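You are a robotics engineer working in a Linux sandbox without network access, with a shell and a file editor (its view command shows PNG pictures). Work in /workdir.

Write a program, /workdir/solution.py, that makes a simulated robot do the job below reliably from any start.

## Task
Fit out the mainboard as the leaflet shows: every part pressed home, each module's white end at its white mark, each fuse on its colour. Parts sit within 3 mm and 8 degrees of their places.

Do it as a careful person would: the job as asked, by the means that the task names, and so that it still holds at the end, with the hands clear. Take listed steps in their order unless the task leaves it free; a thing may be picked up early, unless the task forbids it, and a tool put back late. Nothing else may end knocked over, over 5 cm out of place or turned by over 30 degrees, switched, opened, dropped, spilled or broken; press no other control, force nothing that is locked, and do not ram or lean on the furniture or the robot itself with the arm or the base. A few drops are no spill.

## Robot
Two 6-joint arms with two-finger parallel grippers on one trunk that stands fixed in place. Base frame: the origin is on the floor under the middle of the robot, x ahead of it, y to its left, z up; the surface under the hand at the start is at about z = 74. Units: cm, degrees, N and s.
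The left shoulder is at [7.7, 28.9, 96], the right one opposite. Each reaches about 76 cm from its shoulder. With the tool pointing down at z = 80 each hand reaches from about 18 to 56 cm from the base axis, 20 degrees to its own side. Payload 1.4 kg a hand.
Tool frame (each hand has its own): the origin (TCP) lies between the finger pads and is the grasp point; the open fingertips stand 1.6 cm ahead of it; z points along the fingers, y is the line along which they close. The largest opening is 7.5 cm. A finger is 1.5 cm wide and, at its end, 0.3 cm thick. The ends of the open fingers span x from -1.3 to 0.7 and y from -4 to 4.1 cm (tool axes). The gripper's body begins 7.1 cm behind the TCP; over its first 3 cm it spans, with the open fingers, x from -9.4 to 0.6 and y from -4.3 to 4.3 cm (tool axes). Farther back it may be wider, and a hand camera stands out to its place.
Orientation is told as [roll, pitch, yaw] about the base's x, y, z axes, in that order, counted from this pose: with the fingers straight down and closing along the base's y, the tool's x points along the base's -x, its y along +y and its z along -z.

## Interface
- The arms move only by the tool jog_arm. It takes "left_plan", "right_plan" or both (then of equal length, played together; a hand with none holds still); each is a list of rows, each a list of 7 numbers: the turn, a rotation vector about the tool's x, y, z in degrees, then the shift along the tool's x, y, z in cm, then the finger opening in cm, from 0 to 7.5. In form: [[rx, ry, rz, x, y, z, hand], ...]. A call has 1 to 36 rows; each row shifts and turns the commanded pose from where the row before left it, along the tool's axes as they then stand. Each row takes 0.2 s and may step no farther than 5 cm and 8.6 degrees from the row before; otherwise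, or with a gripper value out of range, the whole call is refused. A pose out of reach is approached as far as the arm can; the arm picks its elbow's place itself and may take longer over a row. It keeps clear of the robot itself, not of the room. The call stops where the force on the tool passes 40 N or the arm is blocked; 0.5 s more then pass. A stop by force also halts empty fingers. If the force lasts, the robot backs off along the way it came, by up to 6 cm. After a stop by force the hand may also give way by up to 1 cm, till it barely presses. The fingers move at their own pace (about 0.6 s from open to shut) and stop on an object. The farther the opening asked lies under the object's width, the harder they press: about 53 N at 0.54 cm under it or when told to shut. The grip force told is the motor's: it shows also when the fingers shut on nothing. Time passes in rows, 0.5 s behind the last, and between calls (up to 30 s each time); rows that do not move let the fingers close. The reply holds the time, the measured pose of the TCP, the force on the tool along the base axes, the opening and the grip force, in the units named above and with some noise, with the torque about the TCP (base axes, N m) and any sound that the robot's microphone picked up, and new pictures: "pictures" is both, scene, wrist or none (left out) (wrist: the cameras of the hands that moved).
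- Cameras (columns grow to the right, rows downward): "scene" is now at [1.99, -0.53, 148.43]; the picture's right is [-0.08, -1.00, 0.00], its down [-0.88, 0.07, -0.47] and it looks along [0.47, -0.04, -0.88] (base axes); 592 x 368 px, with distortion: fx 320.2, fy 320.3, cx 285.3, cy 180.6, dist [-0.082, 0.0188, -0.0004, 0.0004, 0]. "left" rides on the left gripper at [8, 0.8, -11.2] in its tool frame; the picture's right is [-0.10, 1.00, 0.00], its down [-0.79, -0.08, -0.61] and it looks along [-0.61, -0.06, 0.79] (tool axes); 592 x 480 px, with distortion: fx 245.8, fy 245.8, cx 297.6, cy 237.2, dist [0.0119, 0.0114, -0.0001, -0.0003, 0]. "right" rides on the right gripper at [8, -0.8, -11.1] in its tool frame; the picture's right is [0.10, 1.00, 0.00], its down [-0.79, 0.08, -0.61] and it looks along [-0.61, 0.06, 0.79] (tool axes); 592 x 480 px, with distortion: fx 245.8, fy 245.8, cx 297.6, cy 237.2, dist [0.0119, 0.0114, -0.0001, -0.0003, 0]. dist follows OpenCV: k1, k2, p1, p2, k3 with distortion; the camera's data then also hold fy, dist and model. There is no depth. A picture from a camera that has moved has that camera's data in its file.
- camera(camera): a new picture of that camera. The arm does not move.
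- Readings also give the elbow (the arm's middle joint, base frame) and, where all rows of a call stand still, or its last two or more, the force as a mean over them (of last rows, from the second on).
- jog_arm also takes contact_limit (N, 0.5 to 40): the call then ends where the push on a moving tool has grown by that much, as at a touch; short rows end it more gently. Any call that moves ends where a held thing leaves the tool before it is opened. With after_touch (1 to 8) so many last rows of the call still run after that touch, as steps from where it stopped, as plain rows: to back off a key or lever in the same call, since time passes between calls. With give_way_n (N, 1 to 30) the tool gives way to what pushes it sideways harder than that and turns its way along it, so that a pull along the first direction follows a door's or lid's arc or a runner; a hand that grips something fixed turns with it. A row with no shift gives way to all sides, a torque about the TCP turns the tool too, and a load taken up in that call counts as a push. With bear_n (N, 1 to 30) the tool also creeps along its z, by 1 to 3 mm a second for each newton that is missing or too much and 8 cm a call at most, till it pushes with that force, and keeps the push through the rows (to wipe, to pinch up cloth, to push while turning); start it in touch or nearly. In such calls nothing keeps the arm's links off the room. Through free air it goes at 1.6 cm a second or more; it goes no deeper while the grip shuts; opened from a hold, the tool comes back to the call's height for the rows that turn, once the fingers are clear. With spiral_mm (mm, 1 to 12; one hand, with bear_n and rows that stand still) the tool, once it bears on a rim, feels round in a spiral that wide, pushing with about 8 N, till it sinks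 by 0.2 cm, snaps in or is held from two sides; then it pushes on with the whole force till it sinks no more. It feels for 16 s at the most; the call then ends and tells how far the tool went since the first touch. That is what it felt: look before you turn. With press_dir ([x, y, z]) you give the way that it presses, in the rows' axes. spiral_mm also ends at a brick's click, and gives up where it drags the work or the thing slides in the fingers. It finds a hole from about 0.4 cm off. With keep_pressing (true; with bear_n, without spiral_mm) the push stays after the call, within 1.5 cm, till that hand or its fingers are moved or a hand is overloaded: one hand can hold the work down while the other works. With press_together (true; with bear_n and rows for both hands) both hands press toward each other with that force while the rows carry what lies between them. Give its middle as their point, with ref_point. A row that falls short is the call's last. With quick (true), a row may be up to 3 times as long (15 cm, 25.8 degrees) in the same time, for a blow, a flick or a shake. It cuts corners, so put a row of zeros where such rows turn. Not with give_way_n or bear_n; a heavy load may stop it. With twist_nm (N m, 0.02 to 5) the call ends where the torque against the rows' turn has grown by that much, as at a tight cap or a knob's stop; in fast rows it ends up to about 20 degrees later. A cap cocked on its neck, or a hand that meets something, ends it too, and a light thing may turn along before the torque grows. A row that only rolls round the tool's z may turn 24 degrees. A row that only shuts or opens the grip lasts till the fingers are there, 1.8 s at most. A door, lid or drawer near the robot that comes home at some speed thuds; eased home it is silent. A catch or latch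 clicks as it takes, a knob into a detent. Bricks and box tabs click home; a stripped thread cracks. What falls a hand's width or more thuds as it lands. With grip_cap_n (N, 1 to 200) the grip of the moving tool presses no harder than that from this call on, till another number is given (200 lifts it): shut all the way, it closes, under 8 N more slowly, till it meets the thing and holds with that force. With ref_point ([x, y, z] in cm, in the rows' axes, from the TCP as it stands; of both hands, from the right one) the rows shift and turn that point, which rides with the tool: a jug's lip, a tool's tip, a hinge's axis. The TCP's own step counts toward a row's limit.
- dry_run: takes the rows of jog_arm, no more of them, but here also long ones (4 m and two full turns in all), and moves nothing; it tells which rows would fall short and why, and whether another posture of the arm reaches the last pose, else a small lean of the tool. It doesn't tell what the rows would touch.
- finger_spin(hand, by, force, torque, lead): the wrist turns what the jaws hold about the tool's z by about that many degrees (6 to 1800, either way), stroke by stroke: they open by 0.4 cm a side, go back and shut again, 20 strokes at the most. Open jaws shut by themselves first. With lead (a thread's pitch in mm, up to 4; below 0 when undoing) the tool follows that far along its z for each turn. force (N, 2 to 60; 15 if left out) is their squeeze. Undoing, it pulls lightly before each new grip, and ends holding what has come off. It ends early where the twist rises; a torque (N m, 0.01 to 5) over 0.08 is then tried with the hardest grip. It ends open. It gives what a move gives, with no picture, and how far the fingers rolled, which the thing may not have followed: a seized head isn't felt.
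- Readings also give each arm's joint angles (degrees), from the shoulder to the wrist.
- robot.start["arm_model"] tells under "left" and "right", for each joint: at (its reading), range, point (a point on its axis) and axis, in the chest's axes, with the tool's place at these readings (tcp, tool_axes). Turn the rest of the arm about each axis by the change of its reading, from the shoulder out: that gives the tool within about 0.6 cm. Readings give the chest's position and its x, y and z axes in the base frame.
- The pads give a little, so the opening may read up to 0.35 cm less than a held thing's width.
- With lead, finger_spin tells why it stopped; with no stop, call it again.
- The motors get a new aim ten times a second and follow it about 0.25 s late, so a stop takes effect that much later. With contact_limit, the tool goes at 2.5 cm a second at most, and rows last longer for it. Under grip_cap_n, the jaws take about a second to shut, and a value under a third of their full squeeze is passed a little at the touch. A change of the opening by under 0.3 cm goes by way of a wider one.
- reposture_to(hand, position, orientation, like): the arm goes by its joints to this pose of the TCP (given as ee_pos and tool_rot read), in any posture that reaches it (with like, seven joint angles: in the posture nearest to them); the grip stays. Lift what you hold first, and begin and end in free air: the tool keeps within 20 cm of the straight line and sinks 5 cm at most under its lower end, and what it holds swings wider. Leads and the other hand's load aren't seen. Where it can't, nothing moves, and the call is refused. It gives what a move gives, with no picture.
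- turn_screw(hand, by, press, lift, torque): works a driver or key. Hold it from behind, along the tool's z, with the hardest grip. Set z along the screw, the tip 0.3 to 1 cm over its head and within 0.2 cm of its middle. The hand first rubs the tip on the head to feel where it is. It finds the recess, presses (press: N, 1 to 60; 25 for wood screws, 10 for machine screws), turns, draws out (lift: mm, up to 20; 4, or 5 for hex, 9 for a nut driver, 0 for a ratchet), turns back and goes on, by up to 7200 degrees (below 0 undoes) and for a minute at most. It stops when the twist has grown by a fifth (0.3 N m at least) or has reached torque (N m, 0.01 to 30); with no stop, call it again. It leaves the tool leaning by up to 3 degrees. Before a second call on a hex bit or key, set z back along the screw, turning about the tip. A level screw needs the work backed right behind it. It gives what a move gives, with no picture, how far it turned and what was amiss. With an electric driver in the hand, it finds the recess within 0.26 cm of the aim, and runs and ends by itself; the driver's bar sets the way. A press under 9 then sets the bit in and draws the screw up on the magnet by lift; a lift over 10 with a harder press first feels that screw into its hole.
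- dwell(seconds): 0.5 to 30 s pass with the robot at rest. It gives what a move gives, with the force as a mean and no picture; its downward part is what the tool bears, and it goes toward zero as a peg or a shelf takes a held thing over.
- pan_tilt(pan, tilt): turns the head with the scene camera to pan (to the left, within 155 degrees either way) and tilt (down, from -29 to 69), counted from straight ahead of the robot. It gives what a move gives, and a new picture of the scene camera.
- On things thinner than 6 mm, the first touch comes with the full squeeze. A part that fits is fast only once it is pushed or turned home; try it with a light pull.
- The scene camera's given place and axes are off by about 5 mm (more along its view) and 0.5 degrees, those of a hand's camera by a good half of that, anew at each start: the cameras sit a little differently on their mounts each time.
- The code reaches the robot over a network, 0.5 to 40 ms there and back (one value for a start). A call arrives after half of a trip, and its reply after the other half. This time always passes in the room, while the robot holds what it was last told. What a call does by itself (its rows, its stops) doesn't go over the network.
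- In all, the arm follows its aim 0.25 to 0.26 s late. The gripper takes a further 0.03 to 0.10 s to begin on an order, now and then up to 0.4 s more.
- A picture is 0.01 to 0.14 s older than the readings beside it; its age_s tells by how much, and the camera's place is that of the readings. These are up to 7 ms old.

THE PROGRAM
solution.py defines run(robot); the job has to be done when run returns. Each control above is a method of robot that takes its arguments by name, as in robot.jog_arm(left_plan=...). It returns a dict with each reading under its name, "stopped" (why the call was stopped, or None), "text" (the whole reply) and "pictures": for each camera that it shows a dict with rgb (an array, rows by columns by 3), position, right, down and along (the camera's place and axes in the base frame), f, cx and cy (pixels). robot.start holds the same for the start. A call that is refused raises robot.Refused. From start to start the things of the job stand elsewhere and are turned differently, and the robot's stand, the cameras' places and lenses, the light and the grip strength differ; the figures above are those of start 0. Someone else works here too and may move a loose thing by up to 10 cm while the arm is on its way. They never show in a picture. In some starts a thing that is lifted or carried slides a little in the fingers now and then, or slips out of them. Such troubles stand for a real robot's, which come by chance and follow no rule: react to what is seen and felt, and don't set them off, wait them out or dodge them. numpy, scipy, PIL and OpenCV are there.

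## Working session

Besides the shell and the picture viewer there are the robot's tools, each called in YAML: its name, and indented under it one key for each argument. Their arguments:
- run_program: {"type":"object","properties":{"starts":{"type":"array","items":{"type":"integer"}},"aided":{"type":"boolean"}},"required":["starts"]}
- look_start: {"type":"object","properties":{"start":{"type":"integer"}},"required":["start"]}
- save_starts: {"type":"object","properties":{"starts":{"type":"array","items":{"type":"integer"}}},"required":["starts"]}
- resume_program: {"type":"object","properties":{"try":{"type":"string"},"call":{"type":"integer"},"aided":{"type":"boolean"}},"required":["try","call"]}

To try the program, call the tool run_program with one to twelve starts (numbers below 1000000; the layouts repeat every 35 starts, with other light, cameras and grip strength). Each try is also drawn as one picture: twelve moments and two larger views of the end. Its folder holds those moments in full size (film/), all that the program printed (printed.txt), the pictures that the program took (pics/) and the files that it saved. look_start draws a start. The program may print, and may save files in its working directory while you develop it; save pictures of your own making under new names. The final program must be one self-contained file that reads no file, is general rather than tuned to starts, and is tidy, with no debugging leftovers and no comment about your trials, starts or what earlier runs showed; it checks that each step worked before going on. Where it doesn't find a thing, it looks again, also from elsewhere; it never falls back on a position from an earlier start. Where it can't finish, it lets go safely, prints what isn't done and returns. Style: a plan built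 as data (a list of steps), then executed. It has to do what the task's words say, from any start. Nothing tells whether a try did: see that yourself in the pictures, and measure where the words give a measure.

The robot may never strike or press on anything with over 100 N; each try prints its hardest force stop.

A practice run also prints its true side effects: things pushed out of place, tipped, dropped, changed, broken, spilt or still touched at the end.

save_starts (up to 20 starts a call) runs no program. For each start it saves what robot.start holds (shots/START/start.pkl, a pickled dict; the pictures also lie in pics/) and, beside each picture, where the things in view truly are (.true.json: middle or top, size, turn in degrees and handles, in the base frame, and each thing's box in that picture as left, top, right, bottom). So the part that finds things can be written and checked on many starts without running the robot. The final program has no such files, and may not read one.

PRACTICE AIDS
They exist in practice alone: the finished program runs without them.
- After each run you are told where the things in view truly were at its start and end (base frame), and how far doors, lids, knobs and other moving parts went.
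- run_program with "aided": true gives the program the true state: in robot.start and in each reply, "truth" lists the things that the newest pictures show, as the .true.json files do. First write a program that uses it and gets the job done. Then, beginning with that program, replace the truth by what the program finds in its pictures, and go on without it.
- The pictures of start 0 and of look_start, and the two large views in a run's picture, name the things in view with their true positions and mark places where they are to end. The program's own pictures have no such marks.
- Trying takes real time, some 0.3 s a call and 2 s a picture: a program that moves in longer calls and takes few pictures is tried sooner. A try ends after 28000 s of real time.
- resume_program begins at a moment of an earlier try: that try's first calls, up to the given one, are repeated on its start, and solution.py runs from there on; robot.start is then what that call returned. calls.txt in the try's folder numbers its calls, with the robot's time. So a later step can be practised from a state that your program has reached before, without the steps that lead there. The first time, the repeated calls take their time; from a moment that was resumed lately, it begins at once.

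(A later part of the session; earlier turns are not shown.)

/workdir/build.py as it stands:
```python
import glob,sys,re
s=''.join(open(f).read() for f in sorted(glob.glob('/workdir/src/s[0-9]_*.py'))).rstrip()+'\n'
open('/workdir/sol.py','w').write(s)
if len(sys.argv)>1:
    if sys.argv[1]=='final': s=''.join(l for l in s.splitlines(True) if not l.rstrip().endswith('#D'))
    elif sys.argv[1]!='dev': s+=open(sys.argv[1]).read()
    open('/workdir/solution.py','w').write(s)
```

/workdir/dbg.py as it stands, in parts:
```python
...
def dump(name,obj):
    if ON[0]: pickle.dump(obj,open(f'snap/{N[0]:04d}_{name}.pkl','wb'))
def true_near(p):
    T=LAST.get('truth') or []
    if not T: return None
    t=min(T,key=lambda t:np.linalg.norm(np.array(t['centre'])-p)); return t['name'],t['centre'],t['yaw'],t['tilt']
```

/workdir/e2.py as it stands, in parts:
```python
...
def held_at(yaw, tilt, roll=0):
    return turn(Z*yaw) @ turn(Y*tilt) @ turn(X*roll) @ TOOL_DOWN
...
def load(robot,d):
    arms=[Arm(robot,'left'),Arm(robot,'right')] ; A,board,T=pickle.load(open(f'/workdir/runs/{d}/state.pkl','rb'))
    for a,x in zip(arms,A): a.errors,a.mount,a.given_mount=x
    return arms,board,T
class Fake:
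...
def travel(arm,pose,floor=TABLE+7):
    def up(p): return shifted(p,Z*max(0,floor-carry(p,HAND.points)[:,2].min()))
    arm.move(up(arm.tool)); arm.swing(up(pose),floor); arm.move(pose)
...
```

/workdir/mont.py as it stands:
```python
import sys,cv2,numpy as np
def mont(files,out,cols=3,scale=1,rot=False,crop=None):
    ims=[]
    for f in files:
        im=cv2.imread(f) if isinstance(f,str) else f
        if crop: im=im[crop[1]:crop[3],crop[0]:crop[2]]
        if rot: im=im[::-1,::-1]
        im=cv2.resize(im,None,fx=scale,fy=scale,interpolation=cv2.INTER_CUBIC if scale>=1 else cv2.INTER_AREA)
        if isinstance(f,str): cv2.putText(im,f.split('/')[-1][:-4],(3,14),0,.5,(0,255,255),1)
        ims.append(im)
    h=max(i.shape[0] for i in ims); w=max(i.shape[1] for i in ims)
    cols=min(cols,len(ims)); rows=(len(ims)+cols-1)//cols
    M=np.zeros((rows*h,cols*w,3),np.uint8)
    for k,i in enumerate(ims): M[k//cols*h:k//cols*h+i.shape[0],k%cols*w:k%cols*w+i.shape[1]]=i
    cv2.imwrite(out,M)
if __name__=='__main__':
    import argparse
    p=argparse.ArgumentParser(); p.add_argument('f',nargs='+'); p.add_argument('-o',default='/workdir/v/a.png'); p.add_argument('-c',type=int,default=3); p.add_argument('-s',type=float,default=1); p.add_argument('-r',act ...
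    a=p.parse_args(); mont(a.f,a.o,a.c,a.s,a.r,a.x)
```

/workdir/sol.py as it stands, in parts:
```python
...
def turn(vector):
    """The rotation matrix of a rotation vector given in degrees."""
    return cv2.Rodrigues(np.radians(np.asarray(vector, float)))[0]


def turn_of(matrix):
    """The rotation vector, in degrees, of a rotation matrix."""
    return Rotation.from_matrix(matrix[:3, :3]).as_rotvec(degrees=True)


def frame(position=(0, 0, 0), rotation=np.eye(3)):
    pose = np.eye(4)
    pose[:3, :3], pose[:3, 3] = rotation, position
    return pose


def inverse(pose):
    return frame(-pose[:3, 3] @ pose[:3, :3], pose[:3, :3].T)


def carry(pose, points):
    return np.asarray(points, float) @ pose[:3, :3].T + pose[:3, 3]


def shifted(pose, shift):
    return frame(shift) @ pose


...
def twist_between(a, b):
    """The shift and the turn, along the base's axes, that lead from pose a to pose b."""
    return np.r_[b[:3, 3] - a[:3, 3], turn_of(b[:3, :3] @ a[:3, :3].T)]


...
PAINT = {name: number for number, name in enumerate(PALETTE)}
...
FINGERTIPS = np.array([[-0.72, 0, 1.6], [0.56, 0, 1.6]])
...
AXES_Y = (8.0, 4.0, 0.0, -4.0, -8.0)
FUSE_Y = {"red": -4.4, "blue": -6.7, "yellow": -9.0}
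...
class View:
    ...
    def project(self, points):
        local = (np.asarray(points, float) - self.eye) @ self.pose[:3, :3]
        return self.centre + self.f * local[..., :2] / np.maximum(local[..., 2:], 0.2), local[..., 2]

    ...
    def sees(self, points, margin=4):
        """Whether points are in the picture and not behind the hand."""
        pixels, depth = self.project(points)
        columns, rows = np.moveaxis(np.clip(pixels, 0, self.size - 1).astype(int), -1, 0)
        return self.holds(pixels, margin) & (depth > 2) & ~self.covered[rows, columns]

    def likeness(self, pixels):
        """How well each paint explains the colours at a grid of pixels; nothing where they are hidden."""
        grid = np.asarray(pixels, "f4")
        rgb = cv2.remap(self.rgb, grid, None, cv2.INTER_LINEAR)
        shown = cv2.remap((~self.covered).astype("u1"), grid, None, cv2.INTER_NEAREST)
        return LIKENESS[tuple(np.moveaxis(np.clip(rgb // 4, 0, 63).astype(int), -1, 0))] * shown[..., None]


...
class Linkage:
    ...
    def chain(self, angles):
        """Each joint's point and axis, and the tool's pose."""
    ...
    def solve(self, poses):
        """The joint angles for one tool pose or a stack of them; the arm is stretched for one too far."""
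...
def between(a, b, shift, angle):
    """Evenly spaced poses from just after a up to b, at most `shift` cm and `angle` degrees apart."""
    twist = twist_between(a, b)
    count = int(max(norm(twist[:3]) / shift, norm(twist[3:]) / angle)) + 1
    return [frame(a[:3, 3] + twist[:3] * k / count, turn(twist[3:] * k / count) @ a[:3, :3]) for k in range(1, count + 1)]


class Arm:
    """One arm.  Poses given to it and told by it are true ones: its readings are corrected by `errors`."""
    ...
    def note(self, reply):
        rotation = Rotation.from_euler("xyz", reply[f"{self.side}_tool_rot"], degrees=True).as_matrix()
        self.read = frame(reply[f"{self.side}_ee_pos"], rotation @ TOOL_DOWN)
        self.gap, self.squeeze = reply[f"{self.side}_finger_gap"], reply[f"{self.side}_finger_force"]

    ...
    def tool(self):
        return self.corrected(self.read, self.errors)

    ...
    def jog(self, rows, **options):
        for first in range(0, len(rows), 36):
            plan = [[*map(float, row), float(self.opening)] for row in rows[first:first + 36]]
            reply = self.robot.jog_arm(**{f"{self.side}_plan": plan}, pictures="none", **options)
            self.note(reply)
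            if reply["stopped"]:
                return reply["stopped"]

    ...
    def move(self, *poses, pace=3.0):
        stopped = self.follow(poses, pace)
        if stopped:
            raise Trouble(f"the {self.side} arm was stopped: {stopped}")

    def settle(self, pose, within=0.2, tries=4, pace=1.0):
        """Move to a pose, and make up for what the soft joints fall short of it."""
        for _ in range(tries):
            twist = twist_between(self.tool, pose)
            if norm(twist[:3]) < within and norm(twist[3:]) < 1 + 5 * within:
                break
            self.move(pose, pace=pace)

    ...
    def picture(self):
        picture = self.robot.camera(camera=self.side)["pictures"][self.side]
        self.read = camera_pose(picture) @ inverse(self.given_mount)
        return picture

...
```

resume_program:
  try: "runs/011_start0"
  call: 132
  aided: true

```text
start 0: the program ran to its end; ended at 256 s after 21 calls; force stops 0; side effects: cb driver0 is still touched; picture: runs/012_start0/film.png
truly, at the start (base frame, cm): processor module middle [52.2, 13.4, 74.7], turned -124.0 degrees; screen module middle [61.5, -5.0, 74.7], turned -133.0 degrees; driver module middle [30.0, 5.6, 75.1], turned -116.0 degrees; driver module middle [32.9, -0.3, 75.1], turned 141.0 degrees; driver module middle [54.1, 5.0, 75.1], turned 29.0 degrees; driver module middle [40.1, 15.0, 75.1], turned 148.0 degrees; driver module middle [59.5, 5.5, 75.1], turned -15.0 degrees; blue relay middle [48.8, -29.7, 75.1], turned 111.0 degrees; blue relay middle [42.5, -31.6, 75.1], turned -102.0 degrees; red fuse middle [24.9, 2.3, 74.2], turned 3.0 degrees; blue fuse middle [35.6, -13.5, 74.2], turned -106.0 degrees; yellow fuse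 middle [27.3, -1.5, 74.2], turned -25.0 degrees; terminal plug middle [30.4, 9.5, 75.0], turned -19.0 degrees; terminal plug middle [27.1, -28.2, 75.0], turned -34.0 degrees; terminal plug middle [34.9, -18.4, 75.0], turned 13.0 degrees; terminal plug middle [60.0, -16.2, 75.0], turned 12.0 degrees
truly, at the end (base frame, cm): processor module middle [52.2, 13.4, 74.7], turned -124.0 degrees; screen module middle [61.5, -5.0, 74.7], turned -133.0 degrees; driver module middle [49.2, -13.6, 77.6], turned -90.0 degrees; driver module middle [32.9, -0.3, 75.1], turned 141.0 degrees; driver module middle [54.1, 5.0, 75.1], turned 29.0 degrees; driver module middle [40.1, 15.0, 75.1], turned 148.0 degrees; driver module middle [59.5, 5.5, 75.1], turned -15.0 degrees; blue relay middle [46.0, -12.7, 76.2], turned -131.0 degrees; blue relay middle [42.5, -31.6, 75.1], turned -102.0 degrees; red fuse middle [24.9, 2.3, 74.2], turned 3.0 degrees; blue fuse middle [35.6, -13.5, 74.2], turned -106.0 degrees; yellow fuse middle [27.3, -1.5, 74.2], turned -25.0 degrees; terminal plug middle [30.4, 9.5, 75.0], turned -19.0 degrees; terminal plug middle [27.1, -28.2, 75.0], turned -34.0 degrees; terminal plug middle [48.4, -23.0, 74.6], turned 40.0 degrees; terminal plug middle [60.0, -16.2, 75.0], turned 12.0 degrees
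```

```bash
cd /workdir && d=$(ls -d runs/* | tail -1); tail -12 runs/011_start0/calls.txt; cut -c1-250 $d/log.txt;  python3 mont.py -r $(ls $d/pics/*.png | tail -6) -c 3 -s 2.6 -x 200 150 390 300
```

```text
130 236.7 s camera
131 238.1 s jog_arm
132 238.8 s jog_arm
133 238.9 s camera
134 240.6 s jog_arm
135 240.6 s camera
136 257.9 s jog_arm
137 257.9 s camera
138 259.5 s jog_arm
139 259.6 s camera
140 261.1 s jog_arm
141 261.1 s camera
1 camera {'camera': 'right'} t None 0.7s
2 r 3 [ 0.    0.    0.    0.05 -0.    0.3 ] g0.54 {} -> [49.42, -12.69, 79.62] [1.3, -14.2, -0.5] F [-2.9, -1.0, 1.6] g 1.23 32.4 None t 240.0 0.8s []
3 camera {'camera': 'right'} t None 0.6s
4 r 3 [ 0.    0.    0.    0.05 -0.    0.3 ] g0.54 {} -> [49.46, -12.67, 79.57] [1.3, -14.2, -0.5] F [0.7, 0.9, 3.5] g 1.23 32.0 None t 241.2 0.8s []
5 r 3 [ 0.    0.    0.    0.05 -0.    0.3 ] g0.54 {} -> [49.47, -12.67, 79.55] [1.3, -14.2, -0.5] F [-2.4, -1.0, 3.6] g 1.23 32.6 None t 242.3 0.7s []
6 r 3 [ 0.    0.    0.    0.05 -0.    0.3 ] g0.54 {} -> [49.48, -12.65, 79.53] [1.4, -14.2, -0.5] F [-2.3, -1.4, 4.0] g 1.23 32.2 None t 243.5 0.7s []
7 camera {'camera': 'right'} t None 0.7s
8 r 3 [ 0.    0.    0.    0.05 -0.    0.3 ] g0.54 {} -> [49.49, -12.68, 79.52] [1.4, -14.3, -0.4] F [-1.5, -0.1, 5.6] g 1.23 32.4 None t 244.7 0.7s []
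9 r 3 [ 0.    0.    0.    0.05 -0.    0.3 ] g0.54 {} -> [49.52, -12.66, 79.51] [1.4, -14.4, -0.4] F [-0.4, 0.3, 6.5] g 1.23 32.4 None t 245.8 0.7s []
10 r 3 [ 0.    0.    0.    0.05 -0.    0.3 ] g0.54 {} -> [49.55, -12.68, 79.45] [1.5, -14.4, -0.4] F [-4.5, -0.7, 8.4] g 1.23 32.0 None t 246.9 0.8s []
11 camera {'camera': 'right'} t None 0.7s
12 r 3 [ 0.    0.    0.    0.05 -0.    0.3 ] g0.54 {} -> [49.6, -12.65, 79.43] [1.5, -14.5, -0.4] F [-2.7, -0.3, 8.8] g 1.23 32.5 None t 248.1 0.7s []
13 r 3 [ 0.    0.    0.    0.05 -0.    0.29] g0.54 {} -> [49.65, -12.63, 79.42] [1.5, -14.6, -0.4] F [-3.5, -1.3, 9.7] g 1.23 32.4 None t 249.3 0.7s []
14 r 3 [ 0.    0.    0.    0.06 -0.    0.29] g0.54 {} -> [49.7, -12.61, 79.4] [1.6, -14.7, -0.4] F [-2.0, -1.0, 10.9] g 1.23 32.0 None t 250.4 0.7s []
15 camera {'camera': 'right'} t None 0.7s
16 r 3 [ 0.    0.    0.   -0.15  0.01 -0.79] g0.54 {} -> [49.74, -12.56, 79.47] [1.6, -14.8, -0.4] F [-1.4, -0.5, 7.8] g 1.23 32.2 None t 251.6 0.7s []
17 r 3 [ 0.    0.    0.   -0.15  0.01 -0.79] g0.54 {} -> [49.74, -12.58, 79.53] [1.6, -14.8, -0.4] F [0.0, 1.0, 5.7] g 1.23 31.7 None t 252.7 0.9s []
18 r 3 [ 0.    0.    0.   -0.15  0.01 -0.79] g0.54 {} -> [49.75, -12.55, 79.62] [1.6, -14.9, -0.4] F [0.2, 0.3, 3.1] g 1.23 32.4 None t 253.9 0.9s []
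19 r 3 [ 0.    0.    0.   -0.15  0.01 -0.79] g0.54 {} -> [49.71, -12.5, 79.68] [1.6, -14.8, -0.3] F [0.8, -0.4, 0.2] g 1.23 31.9 None t 255.0 0.7s []
20 r 3 [ 0.    0.    0.   -0.15  0.01 -0.79] g0.54 {} -> [49.22, -12.78, 79.9] [1.2, -13.7, -0.2] F [2.1, 0.5, -1.3] g 1.23 32.3 None t 256.2 0.7s []
21 camera {'camera': 'right'} t None 0.6s
```

```bash
cd /workdir && cat e1.py e3.py > e2.py; cat >> e2.py <<'EOF'
def step(arm,d,**k):
    arm.jog([[0,0,0,*(np.array(d)@arm.tool[:3,:3])]]+[[0]*6]*1,**k)
def tr(R,p=(49,-13.6,77)):
    R.picture(); P(R.read[:3,3],LAST['right_ft_force'],true_near(p))
def run(robot):
    robot=Rec(Fake(robot)); (L,R),board,T=load(robot,'010_start0'); others=[]
    R.opening=.54; R.note(robot.start); tr(R); t=R.tool
    R.settle(shifted(t,[-.35,-.03,.5]),.05); tr(R)
    for i in range(6):
        step(R,[0,0,-.25]); tr(R)
    for i in range(7):
        step(R,[0,0,-1]); tr(R)
    for i in range(4): step(R,[0,0,2]); tr(R)
EOF
python3 build.py e2.py
```

```text
(no output)
```

resume_program:
  try: "runs/011_start0"
  call: 132
  aided: true

```text
start 0: the program ran to its end; ended at 259 s after 40 calls; force stops 0; side effects: cb driver0 is still touched; picture: runs/013_start0/film.png
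truly, at the start (base frame, cm): processor module middle [52.2, 13.4, 74.7], turned -124.0 degrees; screen module middle [61.5, -5.0, 74.7], turned -133.0 degrees; driver module middle [30.0, 5.6, 75.1], turned -116.0 degrees; driver module middle [32.9, -0.3, 75.1], turned 141.0 degrees; driver module middle [54.1, 5.0, 75.1], turned 29.0 degrees; driver module middle [40.1, 15.0, 75.1], turned 148.0 degrees; driver module middle [59.5, 5.5, 75.1], turned -15.0 degrees; blue relay middle [48.8, -29.7, 75.1], turned 111.0 degrees; blue relay middle [42.5, -31.6, 75.1], turned -102.0 degrees; red fuse middle [24.9, 2.3, 74.2], turned 3.0 degrees; blue fuse middle [35.6, -13.5, 74.2], turned -106.0 degrees; yellow fuse middle [27.3, -1.5, 74.2], turned -25.0 degrees; terminal plug middle [30.4, 9.5, 75.0], turned -19.0 degrees; terminal plug middle [27.1, -28.2, 75.0], turned -34.0 degrees; terminal plug middle [34.9, -18.4, 75.0], turned 13.0 degrees; terminal plug middle [60.0, -16.2, 75.0], turned 12.0 degrees
truly, at the end (base frame, cm): processor module middle [52.2, 13.4, 74.7], turned -124.0 degrees; screen module middle [61.5, -5.0, 74.7], turned -133.0 degrees; driver module middle [49.2, -13.5, 76.8], turned -90.0 degrees; driver module middle [32.9, -0.3, 75.1], turned 141.0 degrees; driver module middle [54.1, 5.0, 75.1], turned 29.0 degrees; driver module middle [40.1, 15.0, 75.1], turned 148.0 degrees; driver module middle [59.5, 5.5, 75.1], turned -15.0 degrees; blue relay middle [46.0, -12.7, 76.2], turned -131.0 degrees; blue relay middle [42.5, -31.6, 75.1], turned -102.0 degrees; red fuse middle [24.9, 2.3, 74.2], turned 3.0 degrees; blue fuse middle [35.6, -13.5, 74.2], turned -106.0 degrees; yellow fuse middle [27.3, -1.5, 74.2], turned -25.0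 degrees; terminal plug middle [30.4, 9.5, 75.0], turned -19.0 degrees; terminal plug middle [27.1, -28.2, 75.0], turned -34.0 degrees; terminal plug middle [48.4, -23.0, 74.6], turned 40.0 degrees; terminal plug middle [60.0, -16.2, 75.0], turned 12.0 degrees
```

```bash
cd /workdir && d=$(ls -d runs/* | tail -1); cat $d/out.txt; grep -v '\[\]$' $d/log.txt | grep -v camera;  python3 mont.py -r $(ls $d/pics/*.png | tail -19 | sed -n '2p;5p;8p;11p;15p;19p') -c 3 -s 2.6 -x 200 150 390 300
```

```text
[1] [ 49.38 -12.66  79.65] [-2.7, -1.3, 1.6] ('driver module', [49.4, -13.5, 77.4], -90.0, 0)
[6] [ 49.09 -12.63  80.55] [5.6, 1.8, -1.2] ('driver module', [49.1, -13.5, 78.3], -90.0, 0)
[8] [ 49.08 -12.61  80.5 ] [7.7, 2.4, -0.4] ('driver module', [49.1, -13.5, 78.2], -90.0, 0)
[10] [ 49.01 -12.69  80.21] [-0.3, 0.3, 0.6] ('driver module', [49.1, -13.6, 78.0], -90.0, 0)
[12] [ 49.   -12.71  79.88] [-2.6, -1.7, -0.1] ('driver module', [49.0, -13.6, 77.6], -90.0, 0)
[14] [ 49.06 -12.67  79.71] [-0.8, -0.1, 0.4] ('driver module', [49.1, -13.5, 77.5], -90.0, 0)
[16] [ 49.07 -12.66  79.66] [-1.0, -0.8, 1.5] ('driver module', [49.1, -13.5, 77.4], -90.0, 0)
[18] [ 49.08 -12.67  79.62] [-1.1, 0.5, 1.9] ('driver module', [49.1, -13.5, 77.4], -90.0, 0)
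[20] [ 49.11 -12.67  79.43] [-1.1, -1.0, 4.8] ('driver module', [49.1, -13.5, 77.3], -90.0, 0)
[22] [ 49.19 -12.61  79.13] [-1.3, -0.8, 8.2] ('driver module', [49.2, -13.5, 77.1], -90.0, 0)
[24] [ 49.16 -12.5   78.79] [1.5, 0.4, 11.4] ('driver module', [49.2, -13.5, 76.8], -90.0, 0)
[26] [ 49.2  -12.56  78.68] [-5.9, -2.1, 14.6] ('driver module', [49.2, -13.5, 76.7], -90.0, 0)
[28] [ 49.16 -12.58  78.57] [-6.4, -2.9, 19.0] ('driver module', [49.2, -13.5, 76.7], -90.0, 0)
[30] [ 49.2  -12.61  78.47] [-8.5, -3.4, 21.1] ('driver module', [49.2, -13.5, 76.7], -90.0, 0)
[32] [ 49.27 -12.62  78.36] [-8.9, -2.8, 25.3] ('driver module', [49.2, -13.5, 76.7], -90.0, 1)
[34] [ 49.25 -12.66  78.55] [-2.6, 0.4, 18.9] ('driver module', [49.2, -13.5, 76.7], -90.0, 1)
[36] [ 49.2  -12.68  78.75] [-0.3, -0.4, 11.4] ('driver module', [49.2, -13.5, 76.7], -90.0, 0)
[38] [ 49.2  -12.64  78.93] [4.1, 2.8, 4.6] ('driver module', [49.2, -13.5, 76.7], -90.0, 0)
[40] [ 49.18 -12.63  79.12] [5.7, 2.1, -2.7] ('driver module', [49.2, -13.5, 76.8], -90.0, 0)
```

```bash
cd /workdir && cat e1.py e3.py > e2.py; cat >> e2.py <<'EOF'
def run(robot):
    robot=Rec(Fake(robot)); (L,R),board,T=load(robot,'010_start0'); D=[]
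    R.note(robot.start); R.opening=.54
    R.jog([[0,0,0,0,0,-5]]*1); R.move(shifted(R.tool,Z*6)); R.opening=0
    for pos,rot in(([33,-26,74],held_at(0,-30)),([52,-26,74],held_at(20,-35,15))):
        p=frame(pos,rot); p=shifted(p,Z*(74-carry(p,FINGERTIPS)[:,2].min())); travel(R,shifted(p,Z*1.5)); R.settle(shifted(p,Z*1.5),.1); aim=R.read.copy()
        def go(new):
            nonlocal aim
            path=[aim]+between(aim,new,1,3); st=[inverse(a)@b for a,b in zip(path,path[1:])]; aim=new
            R.jog([[*turn_of(s),*s[:3,3]] for s in st]+[[0]*6]*2); D.append((aim,R.read,LAST['right_ft_force'],LAST['right_moment'])); P(twist_between(R.read,aim),R.read[:3,3],LAST['right_ft_force'],LAST['right_moment'])
        a0=aim
        for k in range(1,6): go(shifted(a0,-Z*k*1.2))
        a1=aim
        for tw in np.vstack([np.diag([1.5,1.5,1.5,5,5,5.]),-np.diag([1.5,1.5,1.5,5,5,5.])]): go(frame(a1[:3,3]+tw[:3],turn(tw[3:])@a1[:3,:3]))
        go(a0)
    pickle.dump(D,open('stiff.pkl','wb'))
EOF
python3 build.py e2.py
```

```text
(no output)
```

resume_program:
  try: "runs/011_start0"
  call: 141

```text
start 0: the program ran to its end; ended at 329 s after 49 calls; force stops 3, the hardest at 46 N; side effects: cb driver0 is still touched; picture: runs/014_start0/film.png
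truly, at the start (base frame, cm): processor module middle [52.2, 13.4, 74.7], turned -124.0 degrees; screen module middle [61.5, -5.0, 74.7], turned -133.0 degrees; driver module middle [30.0, 5.6, 75.1], turned -116.0 degrees; driver module middle [32.9, -0.3, 75.1], turned 141.0 degrees; driver module middle [54.1, 5.0, 75.1], turned 29.0 degrees; driver module middle [40.1, 15.0, 75.1], turned 148.0 degrees; driver module middle [59.5, 5.5, 75.1], turned -15.0 degrees; blue relay middle [48.8, -29.7, 75.1], turned 111.0 degrees; blue relay middle [42.5, -31.6, 75.1], turned -102.0 degrees; red fuse middle [24.9, 2.3, 74.2], turned 3.0 degrees; blue fuse middle [35.6, -13.5, 74.2], turned -106.0 degrees; yellow fuse middle [27.3, -1.5, 74.2], turned -25.0 degrees; terminal plug middle [30.4, 9.5, 75.0], turned -19.0 degrees; terminal plug middle [27.1, -28.2, 75.0], turned -34.0 degrees; terminal plug middle [34.9, -18.4, 75.0], turned 13.0 degrees; terminal plug middle [60.0, -16.2, 75.0], turned 12.0 degrees
truly, at the end (base frame, cm): processor module middle [52.2, 13.4, 74.7], turned -124.0 degrees; screen module middle [61.5, -5.0, 74.7], turned -133.0 degrees; driver module middle [54.9, -23.2, 75.6], turned -58.0 degrees; driver module middle [32.9, -0.3, 75.1], turned 141.0 degrees; driver module middle [54.1, 5.0, 75.1], turned 29.0 degrees; driver module middle [40.1, 15.0, 75.1], turned 148.0 degrees; driver module middle [59.5, 5.5, 75.1], turned -15.0 degrees; blue relay middle [46.0, -12.7, 76.2], turned -131.0 degrees; blue relay middle [42.5, -31.6, 75.1], turned -102.0 degrees; red fuse middle [24.9, 2.3, 74.2], turned 3.0 degrees; blue fuse middle [35.6, -13.5, 74.2], turned -106.0 degrees; yellow fuse middle [27.3, -1.5, 74.2], turned -25.0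 degrees; terminal plug middle [30.4, 9.5, 75.0], turned -19.0 degrees; terminal plug middle [27.1, -28.2, 75.0], turned -34.0 degrees; terminal plug middle [48.4, -23.0, 74.6], turned 40.0 degrees; terminal plug middle [60.0, -16.2, 75.0], turned 12.0 degrees
```

```bash
cd /workdir && d=$(ls -d runs/* | tail -1); cat $d/out.txt; cat > t3.py <<EOF
from tools import *
class R: start=pickle.load(open('shots/0/start.pkl','rb'))
a=Arm(R,'right'); D=pickle.load(open('$d/stiff.pkl','rb')); A=[];B=[]
for aim,read,F,M in D:
    q=a.linkage.solve(read); dq=a.linkage.solve(aim)-q; p,ax,t=a.linkage.chain(q)
    tau=(np.cross(ax,t[:3,3]-p)@F)/100+ax@M; A.append(dq);B.append(-tau)
A=np.radians(A);B=np.array(B)
for j in range(6):
    c=np.polyfit(A[:,j],B[:,j],1); print(j,c,np.std(np.polyval(c,A[:,j])-B[:,j]).round(2),np.degrees(A[:,j].std()).round(1))
print(np.c_[np.degrees(A),B])
EOF
python3 t3.py
```

```text
[10] [-0.18 -0.01 -0.29 -0.09  0.3  -0.06] [ 35.06 -24.59  77.43] [-1.1, -0.1, 2.1] [-0.02, 0.05, -0.04]
[11] [-0.21 -0.1  -1.27 -0.1   0.6  -0.06] [ 35.09 -24.5   77.21] [-10.0, -2.6, 23.3] [-0.04, 0.18, 0.03]
[12]    call {} stopped in row 3 (right hand): the force on the tool passed its limit at 40 N (the readings are from after the stop); the commanded pose is now the measured one [] F [-1.2, 0.6, 2.7]
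[12] [-0.76 -0.12 -2.56 -0.06  1.9   0.1 ] [ 35.64 -24.48  77.3 ] [-1.2, 0.6, 2.7] [-0.05, 0.04, -0.02]
[13] [-0.87 -0.12 -3.57 -0.16  2.5   0.14] [ 35.75 -24.48  77.11] [-11.8, -2.7, 26.7] [-0.02, 0.31, 0.03]
[14]    call {} stopped in row 2 (right hand): the force on the tool passed its limit at 46 N (the readings are from after the stop); the commanded pose is now the measured one [] F [-2.3, -0.2, 5.6]
[14] [-0.72 -0.14 -4.95 -0.08  2.5   0.  ] [ 35.6  -24.46  77.29] [-2.3, -0.2, 5.6] [-0.05, 0.07, -0.03]
[15] [ 0.51 -0.03 -4.83  0.4   0.41 -0.11] [ 35.87 -24.57  77.17] [-10.0, 0.3, 18.7] [-0.08, 0.27, 0.03]
[16] [-0.86  0.87 -4.98  2.25  2.78  1.21] [ 35.74 -23.97  77.32] [-2.3, -2.0, 8.2] [-0.16, 0.1, -0.04]
[17] [-0.64 -0.07 -4.36  0.09  2.4   0.22] [ 35.52 -24.53  78.2 ] [0.5, 0.4, -1.5] [-0.01, 0.0, 0.0]
[18] [-0.8   0.03 -4.97  0.31  2.79  0.2 ] [ 35.68 -24.63  77.31] [-4.6, -0.2, 7.6] [-0.12, 0.11, -0.05]
[19] [-1.08 -0.13 -4.95 -0.45  3.59  0.08] [ 35.96 -24.47  77.29] [-0.8, -1.2, 2.1] [0.03, -0.02, 0.01]
[20] [-0.96 -0.01 -4.96  0.24  2.85  0.91] [ 35.84 -24.59  77.3 ] [-1.2, 0.3, 5.8] [-0.08, 0.15, -0.08]
[21] [-1.87 -0.25 -5.01 -0.46  4.59 -0.14] [ 35.25 -24.35  77.35] [2.0, 0.4, 0.0] [0.02, -0.05, 0.02]
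[22] [-0.55 -1.19 -4.93 -2.43  2.93 -1.51] [ 35.43 -24.91  77.27] [-5.9, 1.3, 8.6] [0.03, 0.17, 0.01]
[23]    call {} stopped in row 4 (right hand): the force on the tool passed its limit at 40 N (the readings are from after the stop); the commanded pose is now the measured one [] F [-1.3, 0.4, 4.3]
[23] [-0.54 -0.08 -6.47 -0.52  3.08 -0.9 ] [ 35.42 -24.52  77.31] [-1.3, 0.4, 4.3] [-0.03, 0.08, -0.04]
[24] [-0.24  0.14 -5.94 -0.77  2.45 -0.75] [ 35.12 -24.74  78.28] [1.2, 0.5, -1.8] [0.02, -0.05, 0.03]
[25] [-0.41  0.03 -6.06 -0.25  2.49 -0.71] [ 35.29 -24.63  78.4 ] [0.6, 0.6, -1.3] [-0.06, 0.03, 0.0]
[26] [-0.23 -0.01 -5.93 -0.9   2.85 -1.17] [ 35.11 -24.59  78.27] [-1.2, -1.2, -1.1] [0.04, -0.1, 0.09]
[27] [-0.17  0.08 -5.86 -0.27  2.69 -0.92] [ 35.05 -24.68  84.2 ] [0.1, 0.7, -1.9] [0.0, -0.02, -0.06]
[32] [-0.05  0.03 -0.13 -0.04  0.09  0.  ] [ 53.92 -24.26  77.08] [-0.1, -0.1, 2.1] [-0.06, 0.1, -0.04]
[33] [-0.11 -0.07 -1.21 -0.38  0.27 -0.09] [ 53.98 -24.16  76.96] [-2.5, -0.1, 5.5] [-0.08, 0.15, -0.06]
[34] [-0.24 -0.13 -2.28 -1.36  0.61 -0.32] [ 54.11 -24.1   76.83] [-5.2, -1.4, 10.3] [-0.04, 0.15, -0.03]
[35] [-0.41 -0.18 -3.3  -2.19  0.8  -0.1 ] [ 54.28 -24.05  76.65] [-9.5, -1.8, 18.1] [-0.07, 0.24, -0.03]
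[36] [-0.7  -0.28 -4.38 -3.62  1.09 -0.03] [ 54.57 -23.95  76.53] [-13.2, -3.8, 21.1] [-0.01, 0.26, -0.04]
[37] [ 0.3  -0.4  -4.32 -4.47 -1.89  0.23] [ 55.07 -23.83  76.47] [-12.0, -4.5, 21.8] [-0.02, 0.35, 0.01]
[38] [-1.31  0.72 -4.42 -4.21  1.64  0.73] [ 55.18 -23.45  76.57] [-8.0, -6.7, 19.2] [0.14, 0.3, 0.03]
[39] [-1.5  -0.65 -3.08 -3.53  2.84 -0.62] [ 55.37 -23.58  76.73] [-1.5, -1.5, 9.8] [0.09, 0.19, 0.03]
[40] [-1.55 -0.5  -4.32 -4.37  3.7  -1.05] [ 55.42 -23.73  76.47] [-7.0, -2.8, 15.8] [0.02, 0.16, 0.0]
[41] [-1.99 -0.8  -4.43 -5.06  4.67 -0.42] [ 55.86 -23.43  76.58] [-5.4, -2.2, 12.4] [0.19, 0.19, -0.01]
[42] [-2.05 -0.72 -4.38 -4.78  4.46 -0.96] [ 55.92 -23.51  76.53] [-3.1, -2.4, 13.0] [0.1, 0.19, -0.02]
[43] [-3.42 -0.88 -4.49 -4.05  7.93 -2.14] [ 55.79 -23.35  76.64] [-1.0, -1.2, 10.7] [0.13, 0.09, 0.04]
[44] [-2.23 -1.91 -4.4  -5.45  5.89 -2.76] [ 56.1  -23.82  76.55] [-3.1, 0.9, 12.2] [0.14, 0.16, 0.04]
[45] [-2.42 -0.95 -5.75 -6.31  5.79 -1.75] [ 56.29 -23.28  76.4 ] [-9.8, -4.4, 21.1] [0.09, 0.17, 0.08]
[46] [-2.66 -1.24 -4.54 -5.58  6.09 -1.41] [ 56.53 -22.99  76.69] [-4.3, -2.3, 13.1] [0.19, 0.15, 0.02]
[47] [-2.58 -1.06 -4.46 -4.01  6.45 -2.27] [ 56.45 -23.17  76.61] [-5.4, -0.3, 12.6] [0.13, 0.13, 0.03]
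[48] [-2.88 -1.2  -4.52 -4.53  7.63 -2.54] [ 56.75 -23.03  76.67] [-5.3, -1.2, 14.8] [0.09, 0.11, 0.09]
[49] [ 0.25 -0.13  0.9  -1.   -0.65 -0.33] [ 53.62 -24.1   77.25] [1.1, -0.1, -1.1] [0.09, -0.03, 0.04]
0 [60.38 -0.01] 0.3 0.6
1 [-13.26   4.97] 2.26 6.3
2 [36.57  0.46] 0.77 0.9
3 [1.15 0.09] 0.41 6.3
4 [9.48 0.04] 0.21 2.5
5 [ 9.51 -0.08] 0.11 0.9
[[  0.1    0.61   0.24  -0.53   0.11   0.12   0.01   0.32  -0.07  -0.09  -0.03  -0.02]
 [ -0.13   3.56   0.42  -3.38  -0.07  -0.05   0.18   4.31   0.31  -0.1   -0.28   0.13]
 [ -0.15   6.83   0.76  -5.72  -0.43  -0.    -0.22   0.52   0.09   0.01   0.07  -0.02]
 [ -0.13  10.01   0.42  -7.95  -0.47   0.01   0.12   4.96   0.17  -0.04  -0.26   0.12]
 [ -0.27  14.75   0.04 -12.33  -0.54   0.05  -0.04   1.07   0.15   0.03  -0.06   0.01]
 [ -0.59  15.01  -0.84 -13.86  -0.66  -0.13  -0.66   3.2   -0.48  -0.55   0.18   0.03]
 [  0.31  14.42   0.12 -12.33  -2.9    0.95   0.5    1.67   0.45   0.13  -0.52   0.17]
 [ -0.3   12.64   0.53 -10.85  -0.8   -0.07  -0.09  -0.32  -0.1   -0.04   0.06  -0.01]
 [ -0.18  15.07  -0.14 -12.23  -0.83   0.14  -0.14   1.16  -0.47  -0.25   0.03  -0.  ]
 [  0.01  13.03   0.05  -9.47  -0.28   0.08   0.31   0.43   0.04  -0.01  -0.16   0.04]
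 [ -0.35  14.52   0.28 -12.08  -1.39  -0.55  -0.07   1.27   0.63   0.24  -0.03  -0.04]
 [  0.08  14.34   0.72 -10.43  -0.35   0.54  -0.02   0.43   0.96   0.49   0.02  -0.01]
 [ -0.94  14.97  -0.76 -10.97   1.89  -0.68  -0.69   1.19  -0.75  -0.41   0.43  -0.11]
 [  0.22  20.14  -1.51 -15.42   0.53   1.    -0.15   0.9    0.34   0.14   0.04  -0.04]
 [  0.73  18.3   -0.93 -14.59   0.91   1.18  -0.11  -0.21   0.2    0.15   0.11  -0.01]
 [  0.33  20.78  -0.89 -17.29   0.44   1.01  -0.14  -0.28  -0.03  -0.06   0.05   0.01]
 [  0.56  18.49  -1.25 -14.07   1.18   1.3    0.19  -0.45  -0.78  -0.33  -0.08   0.1 ]
 [  0.31  15.     3.03 -15.24   0.46   1.18  -0.14  -0.47  -0.46  -0.14   0.09  -0.08]
 [  0.05   0.13   0.08  -0.13   0.06   0.03   0.08   0.85   0.45   0.06   0.02  -0.06]
 [  0.05   1.61   0.24  -1.54   0.39  -0.09  -0.04   1.9    0.42  -0.21   0.24  -0.17]
 [  0.35   2.95   0.36  -2.63   1.51  -0.18   0.4    3.6    0.73  -0.36   0.45  -0.22]
 [  0.54   4.27   0.43  -3.59   2.2   -0.71   0.33   6.3    1.16  -0.66   0.96  -0.4 ]
 [  0.89   5.43   0.71  -4.46   3.56  -1.32   1.09   6.99   0.59  -1.15   1.08  -0.51]
 [  0.99   5.44   1.    -7.5    4.19  -1.88   1.46   7.56   1.2   -1.19   1.05  -0.5 ]
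 [  2.34   4.79   1.65  -4.25   4.38  -1.1    2.74   7.21   2.11  -0.16   0.53  -0.31]
 [  0.44   2.58   1.58  -0.78   3.55  -1.21   0.61   4.16   2.03   0.44   0.48  -0.18]
 [  0.87   4.35   0.81  -0.99   4.82  -1.16   0.94   5.94   1.65  -0.03   1.02  -0.35]
 [  0.74   4.31   0.66   0.48   5.02  -1.71   0.75   4.69   1.3   -0.29   0.8   -0.37]
 [  0.77   3.94   1.42  -0.32   5.05  -1.27   1.02   5.43   2.35   0.38   0.67  -0.27]
 [  0.5    3.15   2.21   2.69   4.87  -0.3    0.49   4.82   2.63   0.91   0.59  -0.14]
 [ -0.36   3.75   0.93   1.7    6.03  -1.35  -0.68   5.07   2.15   0.44   1.15  -0.34]
 [  1.09   5.64   0.93  -0.11   6.86  -1.52   1.47   8.09   2.25   0.08   1.21  -0.36]
 [  0.55   3.84   1.33   1.71   5.58  -1.61   0.84   5.39   2.1    0.38   0.61  -0.24]
 [  0.28   3.7    1.33   1.76   4.73  -0.75  -0.25   4.92   1.54   0.4    0.99  -0.31]
 [  0.32   3.59   0.97   3.33   5.3   -0.55   0.15   6.09   2.29   0.6    0.95  -0.23]
 [  0.22  -1.31  -0.17   0.84   1.14  -0.05   0.07  -0.27   0.14   0.18  -0.01   0.04]]
```

```bash
cd /workdir
cat > t4.py <<'EOF'
from tools import *
D=pickle.load(open('t1.pkl','rb')); ims=[]; seen=set()
for (s,h),(v,b) in D.items():
    if s in seen: continue
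    def lk(pts,names):
        pts=carry(b,pts); 
        if not v.sees(pts).all(): return '?'
        l=v.likeness(v.project(pts)[0][None])[0].mean(0); return max(names,key=lambda n:l[PAINT[n]])[0]
    f=''.join(lk([[-5.2,y+d,1.36] for d in(-.4,0,.4)],['red','blue','yellow']) for y in FUSE_Y.values())
    w=''.join(lk([[x,y+d,1.36] for d in(-.3,0,.3)],['white','pcb']) for x,y in[(-6.5,8.5),(-6,4.3)]+[(-.245,y) for y in AXES_Y])
    print(s,h[0],f,w,end=' | ')
EOF
python3 t4.py
```

```text
0 l rby ww??www | 0 r rby www?www | 1 l rby www?www | 1 r rby ww?wwww | 2 l rby wwww??? | 2 r rby wwww?ww | 3 l rby ?w???ww | 3 r rby ww???ww | 4 l rby w?w???w | 4 r rby w????ww | 5 l rby wwwwwww | 5 r rby ???wwww | 6 l rby www??ww | 6 r rby wwww?ww | 7 l rby ww??www | 7 r rby www??ww | 8 l r?? wwwwww? | 8 r rby wwwwwww | 9 l ??? wwwww?? | 9 r rby wwww?ww | 10 l rby www??ww | 10 r rby wwwwwww | 11 l rby ww?wwww | 11 r rby www?www | 12 l ??? wwwww?? | 12 r rby wwwwwww | 13 l rby ?????ww | 13 r rby ????www | 14 l rby ww?wwww | 14 r rby w???www | 15 l rby www?www | 15 r rby www?www | 16 l rby w?w???? | 16 r rby ????www | 18 l rby ww?wwww | 18 r rby wwwww?w | 19 l rby ww?wwww | 19 r rby ?w?wwww | 20 l rby ww?wwww | 21 l rby wwwwwww | 21 r rby ww?wwww | 22 l rby wwwwwww | 22 r rby wwww?ww | 23 l rby wwww??w | 23 r rby ????www | 24 l ?by w?w???? | 24 r rby ?wwwwww | 25 l rby ww???ww | 25 r rby ????www | 26 l rby ??????w | 26 r yb? wwwww?? | 27 l rby www??ww | 27 r rby ww?wwww | 28 l rby ww?wwww | 28 r rby ww?wwww | 29 l rby w?w???? | 29 r rby ?????ww | 30 l rby www??ww | 30 r rby ww??www | 31 l rby ww??www | 31 r rby w???www | 32 l rby wwwwwww | 32 r rby www?www | 33 l rby ?????ww | 33 r rby ??wwwww | 34 l rby wwww?ww | 34 r rby wwwwwww | 35 l rby ww??www | 35 r rby ???wwww | 
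```

```bash
cd /workdir && python3 mont.py -r shots/26/pics/000_left.png shots/26/pics/000_right.png -c 2 -s 1.2
```

```text
(no output)
```

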